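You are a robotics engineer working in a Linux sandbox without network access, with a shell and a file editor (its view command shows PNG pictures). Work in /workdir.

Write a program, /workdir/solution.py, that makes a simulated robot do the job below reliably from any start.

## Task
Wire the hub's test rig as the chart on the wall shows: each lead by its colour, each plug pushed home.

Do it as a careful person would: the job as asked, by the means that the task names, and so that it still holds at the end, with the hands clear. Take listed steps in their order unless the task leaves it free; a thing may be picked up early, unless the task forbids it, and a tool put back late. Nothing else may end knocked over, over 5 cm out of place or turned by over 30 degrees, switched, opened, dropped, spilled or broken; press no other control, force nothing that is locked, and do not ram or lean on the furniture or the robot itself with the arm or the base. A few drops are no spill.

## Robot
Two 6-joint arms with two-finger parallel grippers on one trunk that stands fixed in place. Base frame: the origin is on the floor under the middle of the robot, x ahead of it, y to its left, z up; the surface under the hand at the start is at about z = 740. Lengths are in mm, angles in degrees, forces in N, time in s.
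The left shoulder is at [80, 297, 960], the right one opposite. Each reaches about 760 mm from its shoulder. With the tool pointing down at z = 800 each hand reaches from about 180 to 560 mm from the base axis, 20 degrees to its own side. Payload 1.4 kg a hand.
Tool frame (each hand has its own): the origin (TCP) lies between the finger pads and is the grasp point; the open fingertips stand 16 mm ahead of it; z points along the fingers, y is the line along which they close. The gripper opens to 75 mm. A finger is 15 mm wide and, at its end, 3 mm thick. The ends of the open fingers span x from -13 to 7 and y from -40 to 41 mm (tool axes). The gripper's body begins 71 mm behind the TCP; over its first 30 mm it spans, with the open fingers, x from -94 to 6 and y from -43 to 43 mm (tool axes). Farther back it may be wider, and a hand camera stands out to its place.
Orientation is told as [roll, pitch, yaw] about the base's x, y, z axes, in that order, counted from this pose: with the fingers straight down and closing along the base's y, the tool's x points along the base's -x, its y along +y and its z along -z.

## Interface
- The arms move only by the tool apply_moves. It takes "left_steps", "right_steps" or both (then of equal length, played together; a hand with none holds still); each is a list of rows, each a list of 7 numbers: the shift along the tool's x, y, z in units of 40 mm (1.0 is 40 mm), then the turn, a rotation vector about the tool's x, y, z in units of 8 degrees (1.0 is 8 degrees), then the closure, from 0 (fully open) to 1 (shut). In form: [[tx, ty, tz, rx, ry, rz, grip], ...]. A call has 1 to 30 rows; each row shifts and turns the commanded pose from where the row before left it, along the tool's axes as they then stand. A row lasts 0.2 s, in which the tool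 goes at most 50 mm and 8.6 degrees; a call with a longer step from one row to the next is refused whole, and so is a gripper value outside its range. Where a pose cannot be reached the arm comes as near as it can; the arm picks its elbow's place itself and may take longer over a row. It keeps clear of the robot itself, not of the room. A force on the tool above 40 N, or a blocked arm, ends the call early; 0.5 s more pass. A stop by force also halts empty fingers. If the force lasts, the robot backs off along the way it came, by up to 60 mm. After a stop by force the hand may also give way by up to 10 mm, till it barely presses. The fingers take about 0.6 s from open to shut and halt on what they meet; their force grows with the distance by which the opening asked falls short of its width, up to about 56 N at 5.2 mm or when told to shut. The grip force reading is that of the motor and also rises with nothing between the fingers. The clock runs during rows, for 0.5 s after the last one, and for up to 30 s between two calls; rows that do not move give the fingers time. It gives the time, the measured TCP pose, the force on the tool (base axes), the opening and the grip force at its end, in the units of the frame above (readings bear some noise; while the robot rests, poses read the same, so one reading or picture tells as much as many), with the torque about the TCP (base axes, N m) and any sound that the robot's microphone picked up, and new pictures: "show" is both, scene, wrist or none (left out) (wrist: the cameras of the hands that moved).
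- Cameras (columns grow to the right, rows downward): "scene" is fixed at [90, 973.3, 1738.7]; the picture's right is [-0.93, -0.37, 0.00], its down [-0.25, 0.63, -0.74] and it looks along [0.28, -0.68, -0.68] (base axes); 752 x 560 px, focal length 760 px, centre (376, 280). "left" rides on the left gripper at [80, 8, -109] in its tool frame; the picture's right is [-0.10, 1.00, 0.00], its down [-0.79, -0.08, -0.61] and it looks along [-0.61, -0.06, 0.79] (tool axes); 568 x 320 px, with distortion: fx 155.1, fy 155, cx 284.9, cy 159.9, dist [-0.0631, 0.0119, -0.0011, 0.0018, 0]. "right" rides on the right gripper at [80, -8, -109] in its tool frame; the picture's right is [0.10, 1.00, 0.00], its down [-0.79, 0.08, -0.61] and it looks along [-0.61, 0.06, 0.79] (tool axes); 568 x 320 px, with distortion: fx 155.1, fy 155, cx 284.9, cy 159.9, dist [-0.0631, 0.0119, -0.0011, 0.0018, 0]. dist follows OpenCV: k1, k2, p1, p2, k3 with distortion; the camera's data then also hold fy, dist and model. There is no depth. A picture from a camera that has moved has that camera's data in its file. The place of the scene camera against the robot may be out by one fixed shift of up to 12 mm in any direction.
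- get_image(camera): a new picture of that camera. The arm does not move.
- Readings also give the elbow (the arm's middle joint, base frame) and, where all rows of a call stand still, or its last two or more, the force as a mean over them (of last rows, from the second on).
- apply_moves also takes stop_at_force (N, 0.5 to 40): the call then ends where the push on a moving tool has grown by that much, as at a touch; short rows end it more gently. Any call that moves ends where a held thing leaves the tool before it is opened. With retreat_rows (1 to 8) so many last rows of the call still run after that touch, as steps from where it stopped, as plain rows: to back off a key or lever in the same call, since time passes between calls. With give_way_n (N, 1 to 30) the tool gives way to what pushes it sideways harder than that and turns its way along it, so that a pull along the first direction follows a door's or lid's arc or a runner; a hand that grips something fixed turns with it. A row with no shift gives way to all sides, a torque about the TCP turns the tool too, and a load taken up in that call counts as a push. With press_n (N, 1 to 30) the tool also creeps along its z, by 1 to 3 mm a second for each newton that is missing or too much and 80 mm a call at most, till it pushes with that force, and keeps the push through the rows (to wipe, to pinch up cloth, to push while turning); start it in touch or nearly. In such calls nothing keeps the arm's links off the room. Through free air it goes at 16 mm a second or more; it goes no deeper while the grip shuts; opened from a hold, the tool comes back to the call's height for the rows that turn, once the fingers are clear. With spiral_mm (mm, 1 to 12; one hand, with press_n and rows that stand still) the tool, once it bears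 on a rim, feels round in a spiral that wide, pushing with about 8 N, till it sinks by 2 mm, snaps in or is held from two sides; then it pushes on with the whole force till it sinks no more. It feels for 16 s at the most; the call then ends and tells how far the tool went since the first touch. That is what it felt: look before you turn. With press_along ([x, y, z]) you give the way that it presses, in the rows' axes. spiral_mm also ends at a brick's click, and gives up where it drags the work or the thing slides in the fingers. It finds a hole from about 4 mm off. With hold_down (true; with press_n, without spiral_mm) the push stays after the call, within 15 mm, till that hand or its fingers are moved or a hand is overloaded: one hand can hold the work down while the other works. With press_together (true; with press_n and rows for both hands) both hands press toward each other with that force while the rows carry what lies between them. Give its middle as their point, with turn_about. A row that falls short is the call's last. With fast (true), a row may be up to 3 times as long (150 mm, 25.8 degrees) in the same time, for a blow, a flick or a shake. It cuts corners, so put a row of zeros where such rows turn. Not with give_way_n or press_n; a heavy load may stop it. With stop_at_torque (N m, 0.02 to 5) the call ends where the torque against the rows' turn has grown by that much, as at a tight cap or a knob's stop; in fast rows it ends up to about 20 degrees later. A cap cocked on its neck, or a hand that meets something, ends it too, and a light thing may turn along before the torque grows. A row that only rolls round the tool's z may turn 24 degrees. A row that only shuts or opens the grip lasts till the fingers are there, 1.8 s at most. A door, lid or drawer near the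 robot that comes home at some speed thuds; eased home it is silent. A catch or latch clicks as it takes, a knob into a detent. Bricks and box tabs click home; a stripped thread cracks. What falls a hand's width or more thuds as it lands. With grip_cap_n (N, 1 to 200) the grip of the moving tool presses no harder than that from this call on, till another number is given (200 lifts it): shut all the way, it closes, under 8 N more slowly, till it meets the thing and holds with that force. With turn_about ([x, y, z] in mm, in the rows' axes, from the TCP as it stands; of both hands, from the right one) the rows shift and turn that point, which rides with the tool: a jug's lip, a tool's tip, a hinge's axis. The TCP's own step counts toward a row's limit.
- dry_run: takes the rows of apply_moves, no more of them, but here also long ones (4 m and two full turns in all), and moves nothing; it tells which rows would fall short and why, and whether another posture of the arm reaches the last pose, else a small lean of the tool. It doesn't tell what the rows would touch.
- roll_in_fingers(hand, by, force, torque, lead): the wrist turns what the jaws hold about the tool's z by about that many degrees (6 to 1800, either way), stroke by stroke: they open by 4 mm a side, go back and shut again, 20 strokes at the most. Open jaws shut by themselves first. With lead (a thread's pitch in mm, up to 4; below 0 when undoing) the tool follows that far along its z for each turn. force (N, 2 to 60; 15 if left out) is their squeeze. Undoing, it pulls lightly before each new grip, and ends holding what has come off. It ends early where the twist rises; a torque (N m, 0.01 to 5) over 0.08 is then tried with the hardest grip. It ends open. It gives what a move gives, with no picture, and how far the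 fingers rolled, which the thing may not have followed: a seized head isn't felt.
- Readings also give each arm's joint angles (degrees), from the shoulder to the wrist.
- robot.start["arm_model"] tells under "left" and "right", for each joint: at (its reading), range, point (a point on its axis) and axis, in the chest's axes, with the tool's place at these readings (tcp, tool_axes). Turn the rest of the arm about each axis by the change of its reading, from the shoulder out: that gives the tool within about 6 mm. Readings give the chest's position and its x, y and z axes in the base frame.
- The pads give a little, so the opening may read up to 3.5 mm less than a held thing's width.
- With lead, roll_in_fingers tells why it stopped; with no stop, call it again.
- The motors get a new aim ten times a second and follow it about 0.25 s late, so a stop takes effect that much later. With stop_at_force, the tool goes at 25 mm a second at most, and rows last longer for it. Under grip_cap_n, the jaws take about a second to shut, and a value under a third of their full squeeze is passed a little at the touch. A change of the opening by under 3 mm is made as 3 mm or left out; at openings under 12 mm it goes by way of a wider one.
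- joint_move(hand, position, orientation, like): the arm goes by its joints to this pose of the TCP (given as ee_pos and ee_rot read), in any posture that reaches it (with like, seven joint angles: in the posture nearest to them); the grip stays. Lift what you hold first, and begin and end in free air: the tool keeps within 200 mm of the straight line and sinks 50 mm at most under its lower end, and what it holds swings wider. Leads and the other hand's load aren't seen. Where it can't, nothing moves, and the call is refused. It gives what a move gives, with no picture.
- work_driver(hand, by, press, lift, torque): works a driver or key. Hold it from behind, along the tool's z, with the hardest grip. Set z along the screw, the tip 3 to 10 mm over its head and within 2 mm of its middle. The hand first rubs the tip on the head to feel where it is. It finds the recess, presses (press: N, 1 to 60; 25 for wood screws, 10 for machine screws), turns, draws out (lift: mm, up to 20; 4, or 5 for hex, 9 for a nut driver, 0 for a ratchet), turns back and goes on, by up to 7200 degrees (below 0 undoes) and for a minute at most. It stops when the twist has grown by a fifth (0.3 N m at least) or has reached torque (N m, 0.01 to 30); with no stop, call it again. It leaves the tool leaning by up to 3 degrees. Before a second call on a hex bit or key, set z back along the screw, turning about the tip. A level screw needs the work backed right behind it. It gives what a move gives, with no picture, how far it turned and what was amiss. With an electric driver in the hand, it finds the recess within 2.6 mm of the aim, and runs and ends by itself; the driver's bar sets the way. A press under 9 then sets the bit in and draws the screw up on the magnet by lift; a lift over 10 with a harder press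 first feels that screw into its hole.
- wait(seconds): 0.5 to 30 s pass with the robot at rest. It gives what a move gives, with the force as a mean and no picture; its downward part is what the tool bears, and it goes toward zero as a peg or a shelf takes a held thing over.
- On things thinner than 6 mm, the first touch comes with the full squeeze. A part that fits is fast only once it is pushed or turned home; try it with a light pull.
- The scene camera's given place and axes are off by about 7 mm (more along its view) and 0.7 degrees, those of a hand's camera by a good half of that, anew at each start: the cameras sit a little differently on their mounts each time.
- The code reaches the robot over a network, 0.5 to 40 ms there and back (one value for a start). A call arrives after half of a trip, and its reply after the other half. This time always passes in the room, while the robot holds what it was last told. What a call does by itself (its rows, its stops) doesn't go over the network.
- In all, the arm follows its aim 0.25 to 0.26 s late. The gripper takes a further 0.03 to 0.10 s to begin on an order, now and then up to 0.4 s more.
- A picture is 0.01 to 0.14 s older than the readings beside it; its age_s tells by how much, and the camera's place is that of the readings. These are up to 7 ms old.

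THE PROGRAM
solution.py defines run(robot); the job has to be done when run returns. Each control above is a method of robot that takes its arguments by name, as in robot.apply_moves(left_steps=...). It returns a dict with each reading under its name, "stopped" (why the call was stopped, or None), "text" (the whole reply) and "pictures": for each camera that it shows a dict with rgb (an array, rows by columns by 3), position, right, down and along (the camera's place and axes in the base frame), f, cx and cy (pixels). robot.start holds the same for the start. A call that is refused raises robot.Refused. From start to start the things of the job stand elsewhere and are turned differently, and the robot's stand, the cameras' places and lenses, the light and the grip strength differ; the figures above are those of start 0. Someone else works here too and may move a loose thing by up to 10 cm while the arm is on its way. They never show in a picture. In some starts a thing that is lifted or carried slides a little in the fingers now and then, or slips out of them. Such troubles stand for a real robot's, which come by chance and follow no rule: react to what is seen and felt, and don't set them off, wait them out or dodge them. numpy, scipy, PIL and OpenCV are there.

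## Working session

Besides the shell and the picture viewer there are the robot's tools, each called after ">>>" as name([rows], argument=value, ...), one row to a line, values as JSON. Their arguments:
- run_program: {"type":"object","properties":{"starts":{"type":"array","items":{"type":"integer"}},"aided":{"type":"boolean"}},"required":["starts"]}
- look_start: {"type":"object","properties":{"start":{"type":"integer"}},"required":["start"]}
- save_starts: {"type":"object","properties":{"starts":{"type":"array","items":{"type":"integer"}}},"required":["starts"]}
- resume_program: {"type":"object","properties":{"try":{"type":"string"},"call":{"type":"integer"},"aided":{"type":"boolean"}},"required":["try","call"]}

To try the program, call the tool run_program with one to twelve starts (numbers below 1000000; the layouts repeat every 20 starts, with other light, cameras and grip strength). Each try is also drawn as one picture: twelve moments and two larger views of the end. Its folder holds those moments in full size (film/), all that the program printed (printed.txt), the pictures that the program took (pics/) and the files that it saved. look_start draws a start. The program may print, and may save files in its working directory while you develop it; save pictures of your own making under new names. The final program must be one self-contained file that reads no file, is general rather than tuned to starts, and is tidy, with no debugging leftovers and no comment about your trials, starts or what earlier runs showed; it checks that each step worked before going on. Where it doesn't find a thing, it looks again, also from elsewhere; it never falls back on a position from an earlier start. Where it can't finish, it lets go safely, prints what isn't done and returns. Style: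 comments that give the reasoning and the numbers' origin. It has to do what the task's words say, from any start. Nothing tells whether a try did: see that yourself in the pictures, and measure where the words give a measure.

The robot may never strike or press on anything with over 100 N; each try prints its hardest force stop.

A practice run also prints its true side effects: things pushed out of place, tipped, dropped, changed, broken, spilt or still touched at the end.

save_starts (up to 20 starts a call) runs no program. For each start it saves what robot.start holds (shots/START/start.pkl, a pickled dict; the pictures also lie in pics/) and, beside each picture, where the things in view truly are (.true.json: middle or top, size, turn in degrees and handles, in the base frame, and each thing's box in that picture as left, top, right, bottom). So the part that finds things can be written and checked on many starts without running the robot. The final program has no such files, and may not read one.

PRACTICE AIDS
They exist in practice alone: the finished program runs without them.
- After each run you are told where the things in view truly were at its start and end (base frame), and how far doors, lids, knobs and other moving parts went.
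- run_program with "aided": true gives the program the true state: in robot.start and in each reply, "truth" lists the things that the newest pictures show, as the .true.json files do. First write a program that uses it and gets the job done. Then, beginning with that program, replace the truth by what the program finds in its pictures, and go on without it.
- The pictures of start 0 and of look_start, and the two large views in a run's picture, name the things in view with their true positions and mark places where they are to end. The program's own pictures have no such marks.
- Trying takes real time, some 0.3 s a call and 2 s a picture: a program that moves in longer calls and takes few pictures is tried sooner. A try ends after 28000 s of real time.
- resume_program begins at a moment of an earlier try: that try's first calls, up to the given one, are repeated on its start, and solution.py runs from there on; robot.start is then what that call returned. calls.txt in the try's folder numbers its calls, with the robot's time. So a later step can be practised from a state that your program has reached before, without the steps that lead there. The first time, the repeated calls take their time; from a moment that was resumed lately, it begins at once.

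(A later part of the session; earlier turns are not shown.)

View /workdir/dev/b.png

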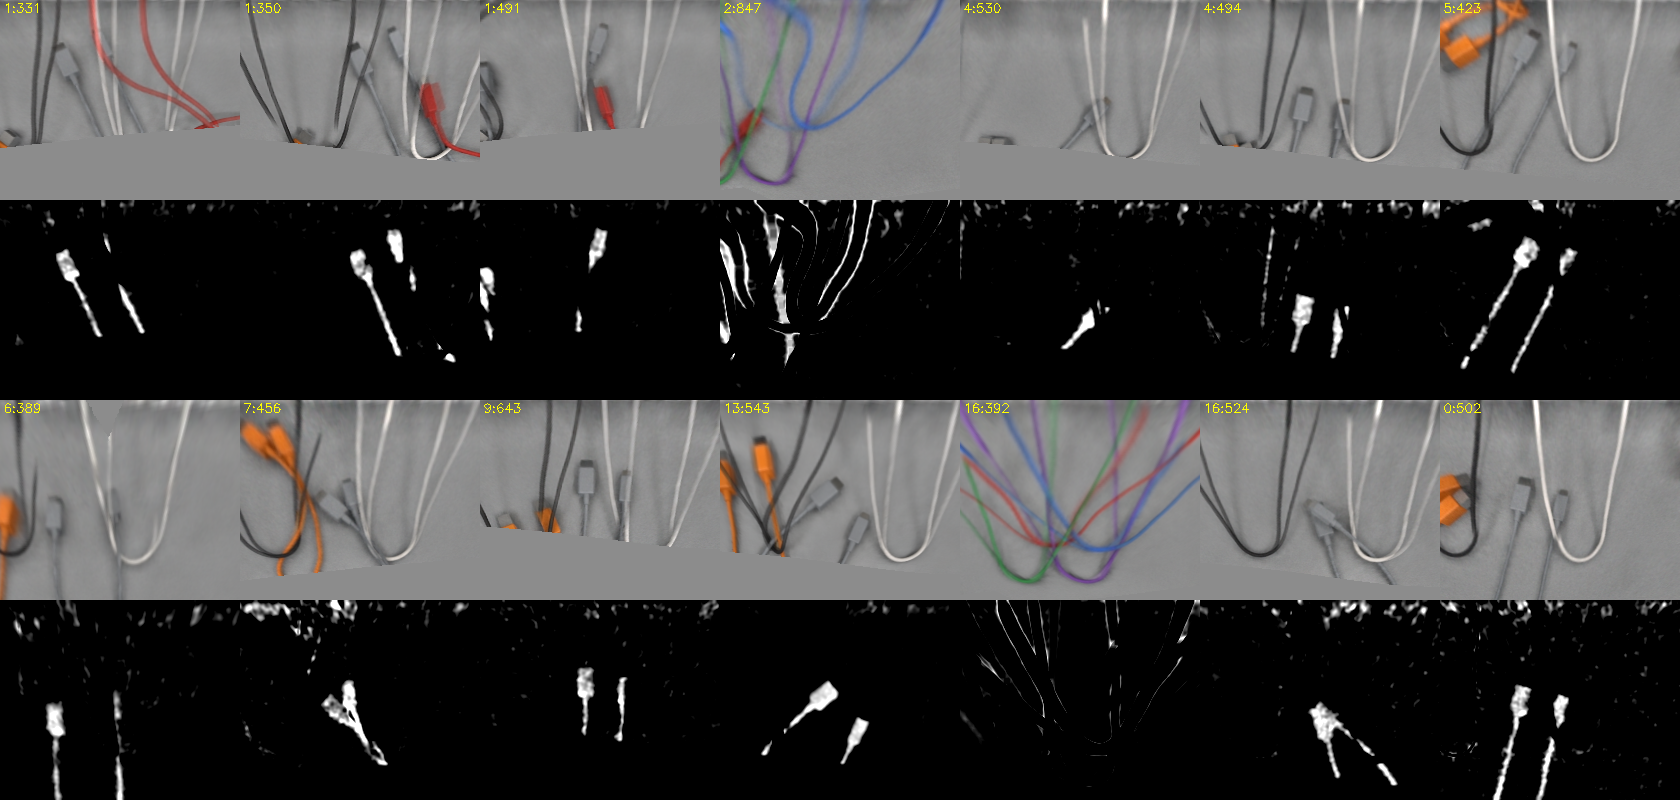

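View /workdir/dev/a.png

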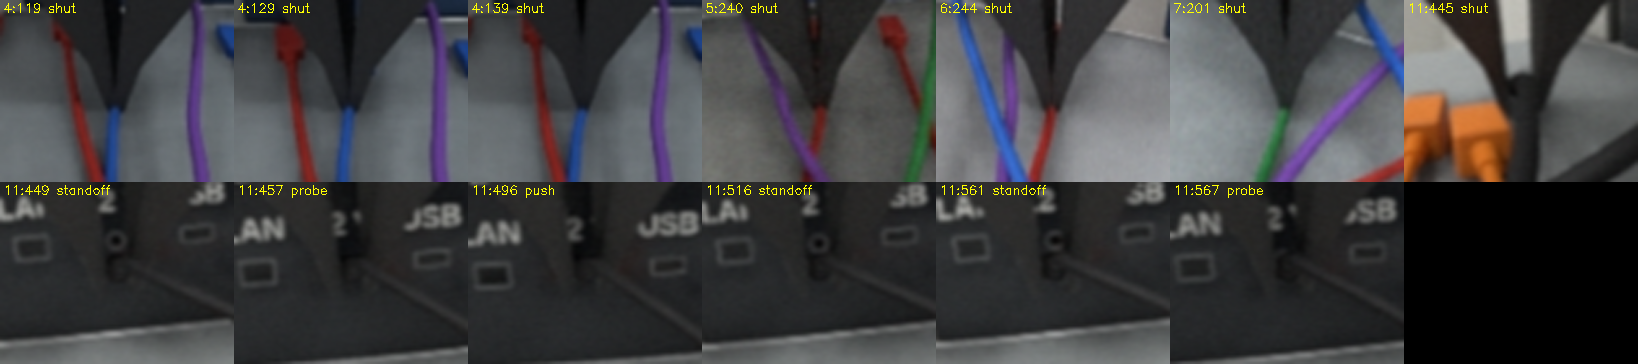

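```bash
cd /workdir; ls; ls src dev; wc -l src/*; cat src/05_debug.py src/10_geometry.py src/20_rig.py
```

```text
dev
pics
runs
shots
solution.py
src
start0
dev:
__pycache__
a.png
b.png
ba.pkl
ba.py
build.sh
core.py
data.py
dbg.py
drv.py
exp.py
fitf.py
fitp.py
fitw.py
full.py
geo.py
gm.py
inh.py
insp.py
maps.pkl
maps.py
meas.py
mont.py
mos.py
rec.py
sc0.png
sc12.png
sc16.png
sc4.png
sc8.png
show.py
sid.py
sid2.py
story.py
t1.py
t2.py
tex.png
tex2.pkl
tries.py

src:
05_debug.py
10_geometry.py
20_rig.py
30_arm.py
40_plugs.py
45_bench.py
50_hand.py
60_job.py
    2 src/05_debug.py
  118 src/10_geometry.py
  214 src/20_rig.py
  305 src/30_arm.py
  165 src/40_plugs.py
  155 src/45_bench.py
  278 src/50_hand.py
  363 src/60_job.py
 1600 total
import sys; sys.path.insert(0,'/workdir/dev')   #DBG
from dbg import log, note, odd, record, truth   #DBG
import copy
import itertools
from collections import Counter

import cv2
import numpy as np
from PIL import Image, ImageDraw, ImageFont
from scipy.optimize import least_squares
from scipy.spatial.transform import Rotation

# ------------------------------------------------------------------ geometry
# Poses are 4 x 4 matrices, lengths are mm and angles degrees. The "rig frame"
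# has its origin in the middle of the first socket, x into the boxes' common
# front, y to the left and z up.

FINGERS_DOWN = np.diag([-1.0, 1.0, -1.0])


def pose(rotation=None, position=(0, 0, 0)):
    T = np.eye(4)
    T[:3, :3] = np.eye(3) if rotation is None else rotation
    T[:3, 3] = position
    return T


def turn(vector):
    """Rotation matrix of a rotation vector in degrees."""
    return cv2.Rodrigues(np.radians(np.asarray(vector, float)))[0]


def turn_of(rotation):
    return Rotation.from_matrix(rotation[:3, :3]).as_rotvec(degrees=True)


def nudge(x):
    """The pose that shifts by x[:3] and turns by the rotation vector x[3:6]."""
    return pose(turn(x[3:6]), x[:3])


def nudge_of(T):
    return np.r_[T[:3, 3], turn_of(T)]


def shift(x=0.0, y=0.0, z=0.0):
    return pose(position=(x, y, z))


def inverse(T):
    return pose(T[:3, :3].T, -T[:3, :3].T @ T[:3, 3])


def carry(T, points):
    return np.asarray(points, float) @ T[:3, :3].T + T[:3, 3]


def euler(roll=0.0, pitch=0.0, yaw=0.0):
    return Rotation.from_euler("xyz", [roll, pitch, yaw], degrees=True).as_matrix()


def leaning(position, lean, yaw=0.0):
    """Tool pose with the fingers pointing down and `lean` degrees forward."""
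    return pose(euler(0, -lean, yaw) @ FINGERS_DOWN, position)


def heading(T):
    """Which way a pose's x axis points, seen from above."""
    return np.degrees(np.arctan2(T[1, 0], T[0, 0]))


def blur(image, sigma):
    return cv2.GaussianBlur(image, (0, 0), sigma)


class View:
    """A picture together with its lens and the pose T of its camera."""

    def __init__(self, picture):
        self.rgb = picture["rgb"].astype(np.float32)
        self.grey = self.rgb @ np.float32([0.4, 0.45, 0.15])
        self.focal = np.array([picture["f"], picture.get("fy", picture["f"])], float)
        self.centre = np.array([picture["cx"], picture["cy"]], float)
        self.dist = np.array(picture.get("dist", np.zeros(5)), float)
        axes = np.array([picture[k] for k in ("right", "down", "along")], float).T
        self.told = pose(Rotation.from_matrix(axes).as_matrix(), picture["position"])
        self.T = self.told

    def project(self, points, T=None):
        """Pixels of points; those behind or far beside the lens land far outside."""
        T = self.T if T is None else T
        q = (np.asarray(points, float) - T[:3, 3]) @ T[:3, :3]
        depth = np.maximum(q[..., 2], 1e-3)
        x, y = np.clip(q[..., 0] / depth, -4, 4), np.clip(q[..., 1] / depth, -4, 4)
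        k1, k2, p1, p2, k3 = self.dist
        r2 = x * x + y * y
        k = 1 + r2 * (k1 + r2 * (k2 + r2 * k3))
        u = x * k + 2 * p1 * x * y + p2 * (r2 + 2 * x * x)
        v = y * k + 2 * p2 * x * y + p1 * (r2 + 2 * y * y)
        return np.stack([u, v], -1) * self.focal + self.centre

    def rays(self, pixels):
        matrix = np.array([[self.focal[0], 0, self.centre[0]], [0, self.focal[1], self.centre[1]], [0, 0, 1]])
        flat = cv2.undistortPoints(np.asarray(pixels, float).reshape(-1, 1, 2), matrix, self.dist)[:, 0]
        return np.c_[flat, np.ones(len(flat))] @ self.T[:3, :3].T

    def on_level(self, pixels, z):
        rays = self.rays(pixels)
        return self.T[:3, 3] + rays * ((z - self.T[2, 3]) / rays[:, 2])[:, None]

    def inside(self, pixels, margin=2):
        size = np.array(self.grey.shape[::-1])
        return np.all((pixels > margin) & (pixels < size - 1 - margin), axis=-1)

    @staticmethod
    def sample(image, pixels):
        pixels = pixels.astype(np.float32)
        return cv2.remap(image, pixels[..., 0], pixels[..., 1], cv2.INTER_LINEAR, borderMode=cv2.BORDER_REPLICATE)


# ------------------------------------------------------------------- the rig
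# The rig's make: five boxes screwed to one plate, their fronts flush and all
# sockets in one row. The numbers were measured from close pictures (good to
# 0.2 mm); "s" is the distance to the right of the first socket, so y = -s.

BENCH = -47.4   # the bench top lies this far under the row of sockets
WALL = 157.0    # and the chart this far behind the fronts

SOCKETS = {     # name: (s, the kind of plug that it takes)
    "network LAN": (0, "network"), "computer LAN": (60, "network"),
    "computer 12 V": (96, "round"), "computer USB": (132, "wide"),
    "supply 12 V": (196, "round"), "supply 5 V": (236, "round"),
    "hub 5 V": (302, "round"), "hub HOST": (332, "narrow"),
    "hub 1": (362, "wide"), "hub 2": (392, "wide"), "hub 3": (422, "wide"), "hub 4": (452, "wide"),
    "tester A": (533, "narrow"), "tester B": (569, "narrow"),
    "tester C": (605, "narrow"), "tester D": (641, "narrow"),
}
CHART = {       # each lead's sockets, left one first, in the order of work: cords that will hang across others last
    "purple": ("hub 4", "tester B"), "blue": ("hub 3", "tester D"),
    "green": ("hub 2", "tester A"), "red": ("hub 1", "tester C"),
    "white": ("supply 5 V", "hub 5 V"), "black": ("computer 12 V", "supply 12 V"),
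    "grey": ("computer USB", "hub HOST"), "orange": ("network LAN", "computer LAN"),
}
MOUTHS = {"network": (13.2, 9.4), "round": (6.2, 6.2), "wide": (13.0, 5.4), "narrow": (9.2, 3.4)}
FRONTS = [      # left, right, bottom, top, grey of the paint, grey of the print
    (-22, 24, -43, 38, 180, 35), (41, 152, -43, 49, 46, 200), (172, 260, -43, 78, 85, 205),
    (283.5, 470, -15, 39, 118, 35), (503, 669, -43, 79, 60, 205),
]
DISPLAYS = [(180.2, 254.0, 34.1, 57.9), (520.0, 653.5, 34.1, 57.9)]
LABELS = [      # text, middle (s, z), width, height
    ("NETWORK", 0.23, 31.46, 39.6, 5.7), ("LAN", 0.58, 17.61, 23.8, 8.6),
    ("TEST COMPUTER", 96.87, 41.47, 97.4, 8.4), ("LAN", 60.37, 17.63, 23.9, 8.7),
    ("12 V", 96.34, 17.84, 25.1, 8.7), ("USB", 131.98, 17.78, 24.3, 8.8),
    ("POWER SUPPLY", 217.45, 71.51, 78.0, 7.1), ("12 V", 196.28, 17.69, 25.1, 8.7),
    ("5 V", 236.11, 17.61, 23.3, 11.0), ("DESK HUB", 376.93, 31.52, 67.0, 9.3),
    ("5 V", 302.0, 17.64, 23.4, 10.9), ("HOST", 332.1, 17.64, 25.2, 6.5),
    ("1", 360.79, 17.6, 5.3, 10.9), ("2", 391.49, 17.71, 7.9, 10.9),
    ("3", 421.54, 17.67, 7.7, 10.9), ("4", 451.59, 17.53, 9.1, 11.1),
    ("LOAD TESTER", 586.41, 71.49, 90.3, 9.5), ("A", 532.5, 17.42, 10.9, 11.2),
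    ("B", 568.62, 17.67, 9.6, 10.9), ("C", 604.49, 17.71, 10.0, 11.0), ("D", 640.58, 17.66, 9.6, 10.8),
]
STRIP = (-70.0, 720.0, -60.0, 120.0)   # the part of the front plane that is looked at


def draw_front():
    """The rig's front as a grey drawing, 4 pixels to the mm."""
    image = np.full((int(4 * (STRIP[3] - STRIP[2])), int(4 * (STRIP[1] - STRIP[0]))), 120, np.float32)
    s = STRIP[0] + (np.arange(image.shape[1]) + 0.5) / 4
    z = STRIP[3] - (np.arange(image.shape[0]) + 0.5) / 4

    def paint(cover, grey):
        image[:] += np.clip(cover, 0, 1) * (grey - image)

    def box(left, right, bottom, top):
        across = np.clip(4 * np.minimum(s - left, right - s) + 0.5, 0, 1)
        return np.outer(np.clip(4 * np.minimum(z - bottom, top - z) + 0.5, 0, 1), across)

    for *edges, grey, _ in FRONTS:
        paint(box(*edges), grey)
    for left, right, bottom, top in DISPLAYS:
        paint(box(left - 1, right + 1, bottom - 1, top + 1), 35)
        paint(box(left, right, bottom, top), 133)
    for at, kind in SOCKETS.values():
        for rim, grey in ((0.9, 105), (0, 35)):
            w, h = np.array(MOUTHS[kind]) / 2 + rim
            disc = 4 * (w - np.hypot(s - at, z[:, None])) + 0.5
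            paint(disc if kind == "round" else box(at - w, at + w, -h, h), grey)
    font = ImageFont.load_default(100)
    for text, at, level, width, height in LABELS:
        sheet = Image.new("L", (1100, 160))
        ImageDraw.Draw(sheet).text((20, 10), text, 255, font, stroke_width=3)
        word = np.asarray(sheet.crop(sheet.getbbox()), np.float32) / 255
        u = ((s - at) / width + 0.5) * word.shape[1] + 9.5
        v = ((level - z) / height + 0.5) * word.shape[0] + 9.5
        cover = View.sample(blur(np.pad(word, 10), 2), np.stack(np.meshgrid(u, v), -1))
        paint(cover, next(f[5] for f in FRONTS if f[0] < at < f[1]))
    return image


def landmarks():
    """Small patches of the front (left, right, bottom, top) that fix a camera well."""
    patches = []
    for _, at, level, width, height in LABELS:
        pieces = max(1, round(width / 30))
        cuts = at + np.linspace(-1, 1, pieces + 1) * (width / 2 + (4 if width < 12 else 1.5))
        patches += [(a, b, level - height / 2 - 2, level + height / 2 + 2) for a, b in zip(cuts, cuts[1:])]
    for left, right, bottom, top in DISPLAYS:
        patches += [(left - 4, left + 12, bottom - 4, top + 4), (right - 12, right + 4, bottom - 4, top + 4)]
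    return patches


class RigFinder:
    """Finds where a camera is from the print on the rig's front.

    The picture is redrawn as the front would look from straight ahead if the
    camera's guessed pose were right. Where patches of the drawing turn up in
    it tells how the pose has to be corrected; this is done from coarse to fine.
    """

    def __init__(self):
        self.drawing = draw_front()
        self.scaled = {}
        self.fine = landmarks()
        self.coarse = [(-22, 24, -10, 38), (41, 152, -10, 49), (172, 260, -10, 78), (283, 365, -15, 39),
                       (345, 410, -15, 39), (385, 470, -15, 39), (503, 590, -10, 79), (582, 669, -10, 79)]

    def _scale(self, mm):
        if mm not in self.scaled:
            s = np.arange(STRIP[0], STRIP[1], mm)
            z = np.arange(STRIP[3], STRIP[2], -mm)
            S, Z = np.meshgrid(s, z)
            pixels = np.stack([4 * (S - STRIP[0]) - 0.5, 4 * (STRIP[3] - Z) - 0.5], -1)
            self.scaled[mm] = np.stack([0 * S, -S, Z], -1), View.sample(blur(self.drawing, 4 * mm), pixels)
        return self.scaled[mm]

    def matches(self, view, patches, mm, reach, least):
        """For each patch that is found: its place on the rig, its pixel and its likeness."""
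        plane, drawing = self._scale(mm)
        pixels = view.project(plane)
        seen = view.inside(pixels)
        strip = view.sample(view.grey, pixels)
        places, found, likeness = [], [], []
        pad = int(reach / mm)
        for left, right, bottom, top in patches:
            u0, u1 = int((left - STRIP[0]) / mm), int((right - STRIP[0]) / mm) + 2
            v0, v1 = int((STRIP[3] - top) / mm), int((STRIP[3] - bottom) / mm) + 2
            a, b = max(u0 - pad, 0), max(v0 - pad, 0)
            if not seen[b:v1 + pad, a:u1 + pad].any():
                continue
            score = cv2.matchTemplate(strip[b:v1 + pad, a:u1 + pad], drawing[v0:v1, u0:u1], cv2.TM_CCOEFF_NORMED)
            _, best, _, (i, j) = cv2.minMaxLoc(score)
            if best < least or not (0 < i < score.shape[1] - 1 and 0 < j < score.shape[0] - 1):
                continue
            if not seen[b + j:b + j + v1 - v0, a + i:a + i + u1 - u0].all():
                continue
            across, down = peak(score[j, i - 1:i + 2]), peak(score[j - 1:j + 2, i])
            middle = plane[(v0 + v1) // 2, (u0 + u1) // 2]
            places.append(middle)
            found.append(middle - mm * np.array([0, a + i + across - u0, b + j + down - v0]))
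            likeness.append(best)
        return np.reshape(places, (-1, 3)), view.project(np.reshape(found, (-1, 3))), np.array(likeness)

    def locate(self, view, doubt):
        """Correct view.T, whose error (a nudge) has the covariance `doubt`.

        Returns the information matrix of what was seen, or None, with view.T
        left as it was, if too few landmarks agree.
        """
        guess = view.T
        whiten = np.linalg.inv(np.linalg.cholesky(doubt))
        stages = [(self.fine, 1.0, 8, 0.6, 1.0), (self.fine, 0.6, 3, 0.7, 0.2)]
        if np.trace(doubt[:3, :3]) > 6 ** 2:
            stages = [(self.coarse, 2.0, 50, 0.5, 3.0), (self.coarse, 2.0, 20, 0.5, 2.0)] + stages[:1] + stages
        for patches, mm, reach, least, noise in stages:
            places, pixels, _ = self.matches(view, patches, mm, reach, least)
            if len(places) < 2:
                view.T = guess
                return None
            start = view.T

            def misfit(x):
                error = (view.project(places, start @ nudge(x)) - pixels) / noise
                error /= (1 + (error ** 2).sum(1, keepdims=True) / 4) ** 0.35   # lets wrong matches count little
                return np.r_[error.ravel(), whiten @ nudge_of(inverse(guess) @ start @ nudge(x))]

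            fit = least_squares(misfit, np.zeros(6), x_scale=[1, 1, 1, 0.2, 0.2, 0.2], method="lm")
            view.T = start @ nudge(fit.x)
        agree = np.linalg.norm(view.project(places) - pixels, axis=1) < 0.5
        view.landmarks = int(agree.sum())
        if agree.sum() < 6 or agree.mean() < 0.6:
            view.T = guess
            return None
        seen = fit.jac[:-6][np.repeat(agree, 2)]
        return seen.T @ seen

    def mouth_likeness(self, view, socket):
        """How well a picture shows this socket's empty mouth (1 at best), or None where it is out of sight."""
        s, kind = SOCKETS[socket]
        plane, drawing = self._scale(0.6)
        w, h = np.array(MOUTHS[kind]) / 2 + 3.5
        u0, u1 = int((s - w - STRIP[0]) / 0.6), int((s + w - STRIP[0]) / 0.6) + 2
        v0, v1 = int((STRIP[3] - h) / 0.6), int((STRIP[3] + h) / 0.6) + 2
        pixels = view.project(plane[v0 - 1:v1 + 1, u0 - 1:u1 + 1])
        if not view.inside(pixels).all() or view.sample(hand_mask(view), pixels).max() > 0.1:
            return None
        return cv2.matchTemplate(view.sample(view.grey, pixels), drawing[v0:v1, u0:u1], cv2.TM_CCOEFF_NORMED).max()

    def discover(self, view, camera):
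        """Find the rig in a picture whose camera has the pose `camera` over the floor. Returns the rig's pose or None.

        The hub, the one large yellow thing with that print, gives the first guess.
        """
        hue, colour, light = cv2.split(cv2.cvtColor(blur(view.rgb, 1).astype(np.uint8), cv2.COLOR_RGB2HSV))
        yellow = (hue > 16) & (hue < 32) & (colour > 140) & (light > 70)
        _, _, stats, middles = cv2.connectedComponentsWithStats(yellow.astype(np.uint8))
        for blob in 1 + np.argsort(-stats[1:, cv2.CC_STAT_AREA])[:4]:
            view.T = camera
            hub = view.on_level(middles[blob], BENCH_HEIGHT - BENCH + 22)[0]
            for farther in (0, -30, 30, -60, 60):
                rig = shift(*(hub + [farther - 12, 377, -22]))
                view.T = inverse(rig) @ camera
                if self.locate(view, np.diag([25, 25, 25, 3, 3, 3]) ** 2) is not None and view.landmarks >= 9:
                    return camera @ inverse(view.T)
        return None


def peak(three):
    """Where a parabola through three neighbouring values peaks."""
    return 0.5 * (three[0] - three[2]) / min(three[0] - 2 * three[1] + three[2], -1e-9)


BENCH_HEIGHT = 740.0   # over the floor, as the robot's description gives it
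```

```bash
cd /workdir; cat src/30_arm.py src/40_plugs.py
```

```text
# ------------------------------------------------------------------ the arms

JOINTS = [0, 1, 3, 4, 5, 6]   # of the seven angles that are told, the third is a dummy

# A finger's cross sections in the tool frame, measured from its outline in the
# hand cameras: z, x of its far edge, x of its near edge, thickness at each.
FINGER = [(16, -7.2, 6.2, 2.5, 3.1), (-13, -27.3, 7.6, 4.0, 7.4), (-35, -40.1, 7.6, 8.0, 16.5),
          (-71, -94.0, 7.6, 10.0, 30.0)]


def finger_pieces(gap, sections=3):
    """Both fingers as convex pieces of eight corners each."""
    pieces = []
    for side in (1, -1):
        rings = [[(far, side * (gap / 2 + 0.7), z), (near, side * (gap / 2 + 0.7), z),
                  (near, side * (gap / 2 + thick), z), (far, side * (gap / 2 + thin), z)]
                 for z, far, near, thin, thick in FINGER[:sections]]
        pieces += [np.array(a + b) for a, b in zip(rings, rings[1:])]
    return pieces


def finger_outline(view, gap, mount):
    """Points on the fingers' outline (tool frame) and its outward direction in the picture."""
    points, outward = [], []
    for piece in finger_pieces(gap):
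        pixels = view.project(piece, mount)
        hull = cv2.convexHull(pixels.astype(np.float32), returnPoints=False)[:, 0]
        for a, b in zip(hull, np.roll(hull, -1)):
            if piece[a, 2] != piece[b, 2] or piece[a, 2] == FINGER[0][0]:   # no cut between two pieces
                along = pixels[b] - pixels[a]
                count = max(1, int(np.linalg.norm(along) / 3))
                points += [piece[a] + (piece[b] - piece[a]) * (k + 0.5) / count for k in range(count)]
                outward += [np.array([along[1], -along[0]]) / np.linalg.norm(along)] * count
    return np.array(points), np.array(outward)


class Chain:
    """An arm's kinematics as the motors see it, in the base frame."""

    def __init__(self, start, side):
        model = start["arm_model"][side]
        chest = pose(np.array(start["chest axes"], float).T, start["chest position"])
        self.zero = np.array(model["at"])[JOINTS]
        self.limits = np.array(model["range"])[JOINTS]
        self.points = carry(chest, np.array(model["point"])[JOINTS])
        axes = np.array(model["axis"])[JOINTS] @ chest[:3, :3].T
        self.axes = axes / np.linalg.norm(axes, axis=1, keepdims=True)
        self.tool = chest @ pose(Rotation.from_matrix(np.array(model["tool_axes"]).T).as_matrix(), model["tcp"])

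    def forward(self, q):
        """The tool's pose, and its Jacobian in mm and degrees for each degree."""
        T, axes, points = np.eye(4), [], []
        for axis, point, angle in zip(self.axes, self.points, q - self.zero):
            axes.append(T[:3, :3] @ axis)
            points.append(carry(T, point))
            R = turn(axis * angle)
            T = T @ pose(R, point - R @ point)
        T = T @ self.tool
        return T, np.vstack([np.radians(np.cross(axes, T[:3, 3] - np.array(points))).T, np.transpose(axes)])

    def solve(self, goal, q):
        """Joint angles near q that put the tool at goal, or None."""
        q = np.array(q, float)
        for _ in range(40):
            T, J = self.forward(q)
            error = np.r_[goal[:3, 3] - T[:3, 3], turn_of(goal[:3, :3] @ T[:3, :3].T)]
            if np.abs(error).max() < 0.01:
                return q
            step = np.linalg.lstsq(J, error, rcond=None)[0]
            q += step / max(1, np.abs(step).max() / 15)
        return None


class Arm:
    """One arm with its hand camera. Poses going in and out are true poses in the rig frame.

    The motors' readings are off by some degrees, so a Kalman filter keeps
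    estimating 18 numbers from each picture of the rig: the joints' offsets,
    the camera's seat on the hand and the rig's place before the robot.
    """

    # How far a joint's command must lead it before it moves (measured on slow sweeps).
    LAG = np.array([0.3, 0.85, 0.45, 0.7, 0.4, 0.4])
    # The joints are springs: 80 and, in the wrist, 10 N m to the radian (from force readings against their lag).
    STIFFNESS = np.array([80e3, 80e3, 80e3, 10e3, 10e3, 10e3])
    WRIST_PITCH = np.eye(6)[3]

    def __init__(self, robot, side, finder, rig):
        self.robot, self.side, self.finder = robot, side, finder
        self.chain = Chain(robot.start, side)
        self.reading = robot.start
        self.command = self.told()
        self.opening = 75.0
        self.heard = ""
        self.rows = []
        self.bound_for = self.angles()
        self.seat = inverse(self.told()) @ View(robot.start["pictures"][side]).told
        self.rig = rig
        self.state = np.zeros(18)
        self.doubt = np.diag(np.r_[1, 1, 1, 3, 1, 4, 4, 4, 4, 0.4, 0.4, 0.4, 15, 15, 8, 0.3, 0.3, 1] ** 2)
        self.last_look = self.angles()

    # --- where the hand is

    def told(self):
        return pose(euler(*self.reading[self.side + "_ee_rot"]) @ FINGERS_DOWN, self.reading[self.side + "_ee_pos"])

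    def angles(self):
        """The motors' angles; the pose is told more finely than they are."""
        coarse = np.array(self.reading[self.side + "_joint angles"])[JOINTS]
        fine = self.chain.solve(self.told(), coarse)
        return coarse if fine is None else fine

    def tool(self, q=None, state=None):
        q = self.angles() if q is None else q
        state = self.state if state is None else state
        return inverse(self.rig @ nudge(state[12:])) @ self.chain.forward(q + state[:6])[0]

    def mount(self, state=None):
        return self.seat @ nudge((self.state if state is None else state)[6:12])

    def rig_pose(self):
        return self.rig @ nudge(self.state[12:])

    def angles_for(self, goal, near=None):
        near = self.chain.zero * [0, 1, 1, 1, 1, 0] if near is None else near
        q = self.chain.solve(self.rig_pose() @ goal, near + self.state[:6])
        return None if q is None else q - self.state[:6]

    def reaches(self, *goals):
        """Whether the arm takes all these poses with room to spare, in its joints and from the robot's stand."""
        for goal in goals:
            q = self.angles_for(goal)
            if q is None or np.any(q < self.chain.limits[:, 0] + [5, 5, 30, 5, 5, 5]):   # nor with a straight elbow
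                return False
            if np.any(q > self.chain.limits[:, 1] - 5):
                return False
            # Dry runs show the stand to bar the camera within 190 and the fingers within 230 mm.
            places = carry(self.rig_pose() @ goal, [self.seat[:3, 3], (0, 0, 0)])
            if np.any((places[:, 0] < (197, 237)) & (places[:, 2] < 880)):
                return False
        return True

    def rates(self, q, point):
        """How a point of the tool moves with each joint, in mm to the degree."""
        here = carry(self.tool(q), point)
        return np.transpose([(carry(self.tool(q + 0.01 * e), point) - here) / 0.01 for e in np.eye(6)])

    def lead(self, q, point, force):
        """How far each joint's command must lead it to press with this force at a point of the tool."""
        return np.degrees(np.degrees(self.rates(q, point).T @ np.array(force, float)) / self.STIFFNESS)

    def gap(self):
        return self.reading[self.side + "_opening"]

    def force(self):
        return np.array(self.reading.get(self.side + "_mean force", self.reading[self.side + "_wrist_force"]))

    def look(self, tag=''):
        """End the moves, take a picture and learn from it. Its `fixed` tells whether the rig was seen."""
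        self.go()
        view = View(self.robot.get_image(camera=self.side)["pictures"][self.side])
        q = self.angles()
        # Play and sag in the joints change with every move, the more the longer it is.
        wander = 0.1 + 0.008 * np.minimum(np.abs(q - self.last_look), 30)
        self.doubt[:6, :6] += np.diag(wander ** 2)
        self.last_look = q
        for _ in range(2):
            guess = self.tool(q) @ self.mount()
            H = np.transpose([nudge_of(inverse(guess) @ self.tool(q, x) @ self.mount(x)) / 0.01
                              for x in self.state + 0.01 * np.eye(18)])
            expected = H @ self.doubt @ H.T
            view.T = guess
            information = self.finder.locate(view, expected)
            view.fixed = information is not None
            if not view.fixed:
                break
            correction = nudge_of(inverse(guess) @ view.T)
            linear = np.abs(correction[3:]).max() < 1   # a longer step has to be taken again from where it ends
            self.learn(H, correction, information if linear else np.zeros((6, 6)))
            if linear:
                break
        view.tool = view.T @ inverse(self.mount())
        view.gap = self.gap()
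        note(self, view, tag)   #DBG
        return view

    def learn(self, H, correction, information):
        """Kalman update: a fit with this information has moved H @ state by `correction`."""
        expected = H @ self.doubt @ H.T
        gain = self.doubt @ H.T @ np.linalg.inv(expected)
        self.state = self.state + gain @ correction
        doubt = self.doubt - gain @ (expected - np.linalg.inv(np.linalg.inv(expected) + information)) @ gain.T
        self.doubt = (doubt + doubt.T) / 2

    def find_fingers(self, groups):
        """Learn the camera's seat from the fingers' outline. Each group holds views with one opening.

        The fingers are darker than nearly all that passes behind them, so the
        brightest value of each pixel leaves them alone on a light ground.
        """
        view = groups[0][0]
        images = [blur(np.max([v.grey for v in group], 0), 0.7) for group in groups]
        gaps = [group[0].gap for group in groups]
        H = np.eye(18)[6:12]
        whiten = np.linalg.inv(np.linalg.cholesky(H @ self.doubt @ H.T))
        start = self.mount()

        def contrast(offset):
            total = 0.0
            for image, (points, outward) in zip(images, outlines):
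                pixels = view.project(points, start @ nudge(offset))[None]
                total += (view.sample(image, pixels + 1.5 * outward) - view.sample(image, pixels - 1.5 * outward)).sum()
            return total

        outlines = [finger_outline(view, gap, start) for gap in gaps]
        grid = np.arange(-12.0, 12.1, 1.5)
        x = max((np.array([a, b, c, 0, 0, 0]) for a in grid for b in grid for c in (-7, 0, 7)), key=contrast)
        for reach in (4, 3, 2, 2):
            steps = np.arange(-reach, reach + 0.01, 0.25)
            edges = []
            for image, gap in zip(images, gaps):
                points, outward = finger_outline(view, gap, start @ nudge(x))
                pixels = view.project(points, start @ nudge(x))
                profile = view.sample(image, pixels[:, None] + outward[:, None] * steps[:, None])
                rise = np.gradient(cv2.GaussianBlur(profile, (9, 1), 2), axis=1)
                edges.append((points, outward, pixels + outward * steps[rise.argmax(1), None]))
            points, outward, pixels = (np.concatenate(part) for part in zip(*edges))

            def misfit(x):
                return np.r_[((view.project(points, start @ nudge(x)) - pixels) * outward).sum(1) / 0.5, whiten @ x]

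            fit = least_squares(misfit, x, loss="soft_l1")
            x = fit.x
        if np.median(np.abs(fit.fun[:-6])) > 1:
            return False
        self.learn(H, x, fit.jac[:-6].T @ fit.jac[:-6])
        return True

    # --- moving: rows are gathered, and played by go() or look()

    def send(self, posture, step=45.0):
        """Add rows, of at most `step` mm and 8 degrees, that take the motors' command to this posture."""
        goal = self.chain.forward(posture)[0]
        way, spin = goal[:3, 3] - self.command[:3, 3], turn_of(inverse(self.command) @ goal)
        count = int(max(1, np.ceil(np.linalg.norm(way) / step), np.ceil(np.linalg.norm(spin) / 8)))
        for k in range(count):
            axes = self.command[:3, :3] @ turn(spin * k / count)
            self.rows.append([*(axes.T @ way / count / 40), *(spin / count / 8), 1 - self.opening / 75])
        self.command = goal

    def pause(self, rows=1):
        self.rows += [[0.0] * 6 + [1 - self.opening / 75]] * rows

    def grip(self, opening):
        self.opening = opening
        self.pause(2)

    def move(self, *goals, step=45.0):
        """Go through these poses, leading each joint by its lag."""
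        for goal in goals:
            q, aim = self.bound_for, self.angles_for(goal)
            if aim is None:
                continue
            if abs(aim[5] - q[5]) > 90:   # the shorter way round might run into the wrist's stop
                halfway = pose(self.tool((q + aim) / 2)[:3, :3], (self.tool(q)[:3, 3] + goal[:3, 3]) / 2)
                between = self.angles_for(halfway, (q + aim) / 2)
                self.send((q + aim) / 2 if between is None else between, step)
            self.send(aim + self.LAG * np.clip((aim - q) / 0.3, -1, 1), step)
            self.bound_for = aim

    def travel(self, goal, height=32.0, step=45.0):
        """Go to a pose by way of a height that clears the plugs and their cords."""
        ends = (self.tool(self.bound_for), goal)
        self.move(*[shift(z=height - T[2, 3]) @ T for T in ends if T[2, 3] < height - 8], goal, step=step)

    def go(self):
        """Play the rows. Returns whether all of them ran."""
        rows, self.rows = np.array(self.rows).tolist(), []
        whole = True
        while rows and whole:
            self.reading = self.robot.apply_moves(**{self.side + "_steps": rows[:30]})
            self.heard += self.reading.get("heard", "")
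            rows = rows[30:]
            whole = not self.reading["stopped"] and "out of reach" not in self.reading["text"]
        if not whole:
            log("halt", self.side, odd(self.reading))   #DBG
            self.regain()
        self.bound_for = self.angles()
        return whole

    def regain(self):
        """After a halt the commanded pose is unknown; a joint move to where the tool stands sets it anew."""
        self.command = self.told()
        try:
            self.reading = self.robot.joint_move(hand=self.side, position=self.reading[self.side + "_ee_pos"],
                                                 orientation=self.reading[self.side + "_ee_rot"],
                                                 like=self.reading[self.side + "_joint angles"])
        except self.robot.Refused as refusal:
            print("The %s arm goes on from its measured pose: %s" % (self.side, refusal))

    def commanded(self):
        return self.chain.solve(self.command, self.angles())


# ----------------------------------------------------------------- the plugs
# A plug's frame has its origin in the middle of the shoulder where the metal
# tip leaves the body, x towards the tip and z up as the plug lies.


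class Plug:
    """One make of plug: body and tip as (length, width, height), and the cone that takes the cord."""

    def __init__(self, body, tip, cone, round_=False):
        self.body, self.tip, self.cone, self.round = body, tip, cone, round_
        length, wide, narrow = cone
        self.parts = [prism(0, tip[0], tip[1:], tip[1:], round_),
                      prism(-body[0], 0, body[1:], body[1:], round_),
                      prism(-body[0] - length, -body[0], (narrow, narrow), (wide, wide), True)]


def prism(back, front, back_size, front_size, round_):
    """The faces of a box or cone along x, as quadrilaterals with their outward normals."""
    if round_:
        angles = np.arange(10) * np.pi / 5
        ring = 0.51 * np.c_[np.cos(angles), np.sin(angles)]
    else:
        ring = 0.5 * np.array([(1, 1), (-1, 1), (-1, -1), (1, -1)])
    n = len(ring)
    a, b = np.c_[np.full(n, back), ring * back_size], np.c_[np.full(n, front), ring * front_size]
    faces = [(a[k], a[(k + 1) % n], b[(k + 1) % n], b[k]) for k in range(n)]
    for k in range(n // 2 - 1):
        corners = [k, k + 1, n - 2 - k, n - 1 - k]
        faces += [b[corners], a[corners[::-1]]]
    faces = np.array(faces)
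    normals = np.cross(faces[:, 2] - faces[:, 0], faces[:, 3] - faces[:, 1])
    return faces, normals / np.linalg.norm(normals, axis=1, keepdims=True)


PLUGS = {
    "wide": Plug((25.5, 15.6, 7.6), (7.7, 12, 4.5), (12, 7.5, 4.2)),
    "narrow": Plug((25.5, 12.2, 6.3), (4.8, 8.3, 2.6), (12, 6.3, 4.2)),
    "round": Plug((25.7, 9.6, 9.6), (8, 4.6, 4.6), (12, 7.5, 4.2), True),
    "network": Plug((25.5, 13.7, 11.8), (10.4, 12.4, 7.2), (12, 7.5, 4.2)),
}
ON_SIDE = {kind: Plug(*[(length, height, width) for length, width, height in (plug.body, plug.tip)], plug.cone)
           for kind, plug in PLUGS.items() if not plug.round}


def edge_ramps(corners, pixels):
    """For polygons (..., corner, 2), clockwise on the screen: how much of each pixel lies within each edge."""
    along = np.roll(corners, -1, axis=-2) - corners
    inward = np.stack([along[..., 1], -along[..., 0]], -1) / (np.linalg.norm(along, axis=-1, keepdims=True) + 1e-9)
    depth = inward.astype(np.float32) @ pixels.T - (inward * corners).sum(-1, keepdims=True).astype(np.float32)
    return np.clip(depth + 0.5, 0, 1)


class Patch:
    """The part of a picture round a plug, and how well a pose of the plug explains it.

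    The plug is drawn as layers whose colours are left free (so light and
    reflections need not be known); the best colours follow by least squares.
    """

    def __init__(self, view, plug, T, margin=6):
        self.view = view
        outline = view.project(carry(T, np.concatenate([faces.reshape(-1, 3) for faces, _ in plug.parts])))
        self.low = np.maximum(np.floor(outline.min(0)).astype(int) - margin, 0)
        high = np.minimum(np.ceil(outline.max(0)).astype(int) + margin + 1, view.grey.shape[::-1])
        self.usable = bool(np.all(high - self.low > 2 * margin) and np.all(high - self.low < 200))
        if not self.usable:
            return
        self.shape = tuple((high - self.low)[::-1])
        self.pixels = np.stack(np.meshgrid(*map(np.arange, self.shape[::-1])), -1).reshape(-1, 2).astype(np.float32)
        self.image = blur(view.rgb[self.low[1]:high[1], self.low[0]:high[0]], 0.5).reshape(-1, 3)
        self.fingers = np.zeros(len(self.pixels), np.float32)
        for piece in finger_pieces(view.gap, 4):
            hull = cv2.convexHull(view.project(carry(view.tool, piece)).astype(np.float32), clockwise=True)[:, 0]
            self.fingers = np.maximum(self.fingers, edge_ramps(hull - self.low, self.pixels).min(0))
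        cover = 1 - self.layers(plug, T)[:, :, -1]
        distance = cv2.distanceTransform((cover < 0.5).astype(np.uint8), cv2.DIST_L2, 3).ravel()
        hidden = cv2.dilate(self.fingers.reshape(self.shape), np.ones((3, 3))).ravel()
        self.used = np.flatnonzero((distance <= margin) & (hidden < 0.5))
        self.usable = len(self.used) > 100
        self.weight = np.ones(len(self.used), np.float32)
        self.place = (self.pixels[self.used] - self.pixels[self.used].mean(0)) / 20 if self.usable else None

    def layers(self, plug, T):
        """Cover and shading of tip, body and cone, and what is left of the background."""
        eye = carry(inverse(T), self.view.T[:3, 3])
        free = np.ones(len(self.pixels), np.float32)
        drawn = np.zeros((3, 4, len(self.pixels)), np.float32)
        order = (0, 1, 2) if eye[0] > 0 else (2, 1, 0) if eye[0] < -plug.body[0] else (1, 0, 2)
        for k in order:
            faces, normals = plug.parts[k]
            facing = ((eye - faces[:, 0]) * normals).sum(1) > 0
            ramps = edge_ramps(self.view.project(carry(T, faces[facing])) - self.low, self.pixels)
            cover = np.maximum(ramps[:, 0] + ramps[:, 2] - 1, 0) * np.maximum(ramps[:, 1] + ramps[:, 3] - 1, 0)
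            drawn[k] = np.c_[np.ones(facing.sum()), normals[facing]].T.astype(np.float32) @ cover * free
            free = np.maximum(free - drawn[k, 0], 0)
        stack = np.vstack([drawn[0, [0, 2]], drawn[1], drawn[2, [0, 2, 3]], free])
        return blur(np.ascontiguousarray(stack.T).reshape(*self.shape, -1), 0.85)

    def basis(self, plug, T):
        layers = self.layers(plug, T)
        free = layers[:, :, -1]
        shade = [(free * blur(1 - free, sigma)).ravel()[self.used] for sigma in (2.0, 4.5)]   # its shadow
        layers = layers.reshape(len(self.pixels), -1)[self.used]
        return np.c_[layers, layers[:, -1:] * self.place, np.transpose(shade)]

    def explain(self, plug, T):
        """Fit the colours for this pose and weigh the pixels anew. Returns the weighted error."""
        basis, image = self.basis(plug, T), self.image[self.used]
        for _ in range(2):
            weighted = basis * self.weight[:, None]
            self.solver = np.linalg.inv(weighted.T @ weighted + 0.03 * np.eye(basis.shape[1])) @ weighted.T
            self.colours = self.solver @ (image * self.weight[:, None])
            error = image - basis @ self.colours
            # Hue is far steadier than brightness, so each mix of the colours counts by its own scatter.
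            felt = error * self.weight[:, None]
            self.scatter = felt.T @ felt / (self.weight ** 2).sum() + np.eye(3)
            self.whiten = np.linalg.inv(np.linalg.cholesky(4 * self.scatter)).T.astype(np.float32)
            self.weight = 1 / np.sqrt(1 + ((error @ self.whiten) ** 2).sum(1) / 3)
        self.weighted, self.model = weighted, basis @ self.colours
        return (error * self.weight[:, None] @ self.whiten).ravel()

    def change(self, plug, T):
        """How the drawing changes with another pose, beyond what other colours could do."""
        delta = (self.basis(plug, T) @ self.colours - self.model) * self.weight[:, None]
        return ((delta - self.weighted @ (self.solver @ delta)) @ self.whiten).ravel()


def fit_plug(views, plug, T, belief, rounds=8):
    """The pose near T that explains the views best, and its covariance; belief(T) adds whitened misfits."""
    steps = np.diag([0.2, 0.2, 0.2, 0.5, 0.5, 0.5])
    for k in range(rounds):
        if k % 3 == 0:
            patches = [p for p in (Patch(view, plug, T, 8 if k == 0 else 6) for view in views) if p.usable]
        misfit = np.concatenate([p.explain(plug, T) / 2 for p in patches] + [-belief(T)])
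        J = np.transpose([np.concatenate([p.change(plug, T @ nudge(d)) / 2 for p in patches]
                                         + [belief(T @ nudge(d)) - belief(T)]) / d.sum() for d in steps])
        doubt = np.linalg.inv(J.T @ J)
        step = doubt @ J.T @ misfit
        T = T @ nudge(1.3 * step)
        if np.abs(step / steps.diagonal()).max() < 0.1:
            break
    return T, doubt, patches


def near(guess, sigmas):
    return lambda T: nudge_of(inverse(guess) @ T) / np.array(sigmas, float)


def lying_at(plug, x, y, yaw):
    return pose(euler(yaw=yaw), (x, y, BENCH + plug.body[2] / 2))


def middle(T):
    """The middle of the body of a plug with this pose."""
    return carry(T, [-12.5, 0, 0])


def fit_lying(views, plug, T):
    """The pose of a plug that lies flat on the bench near T, and how much of the views it leaves unexplained."""
    start = lying_at(plug, T[0, 3], T[1, 3], heading(T))
    T, _, patches = fit_plug(views, plug, start, near(start, (10, 10, 0.1, 0.3, 0.3, 10)), 12)
    rest = np.mean([np.linalg.slogdet(p.scatter)[1] for p in patches]) if patches else np.inf
    return lying_at(plug, T[0, 3], T[1, 3], heading(T)), rest
```

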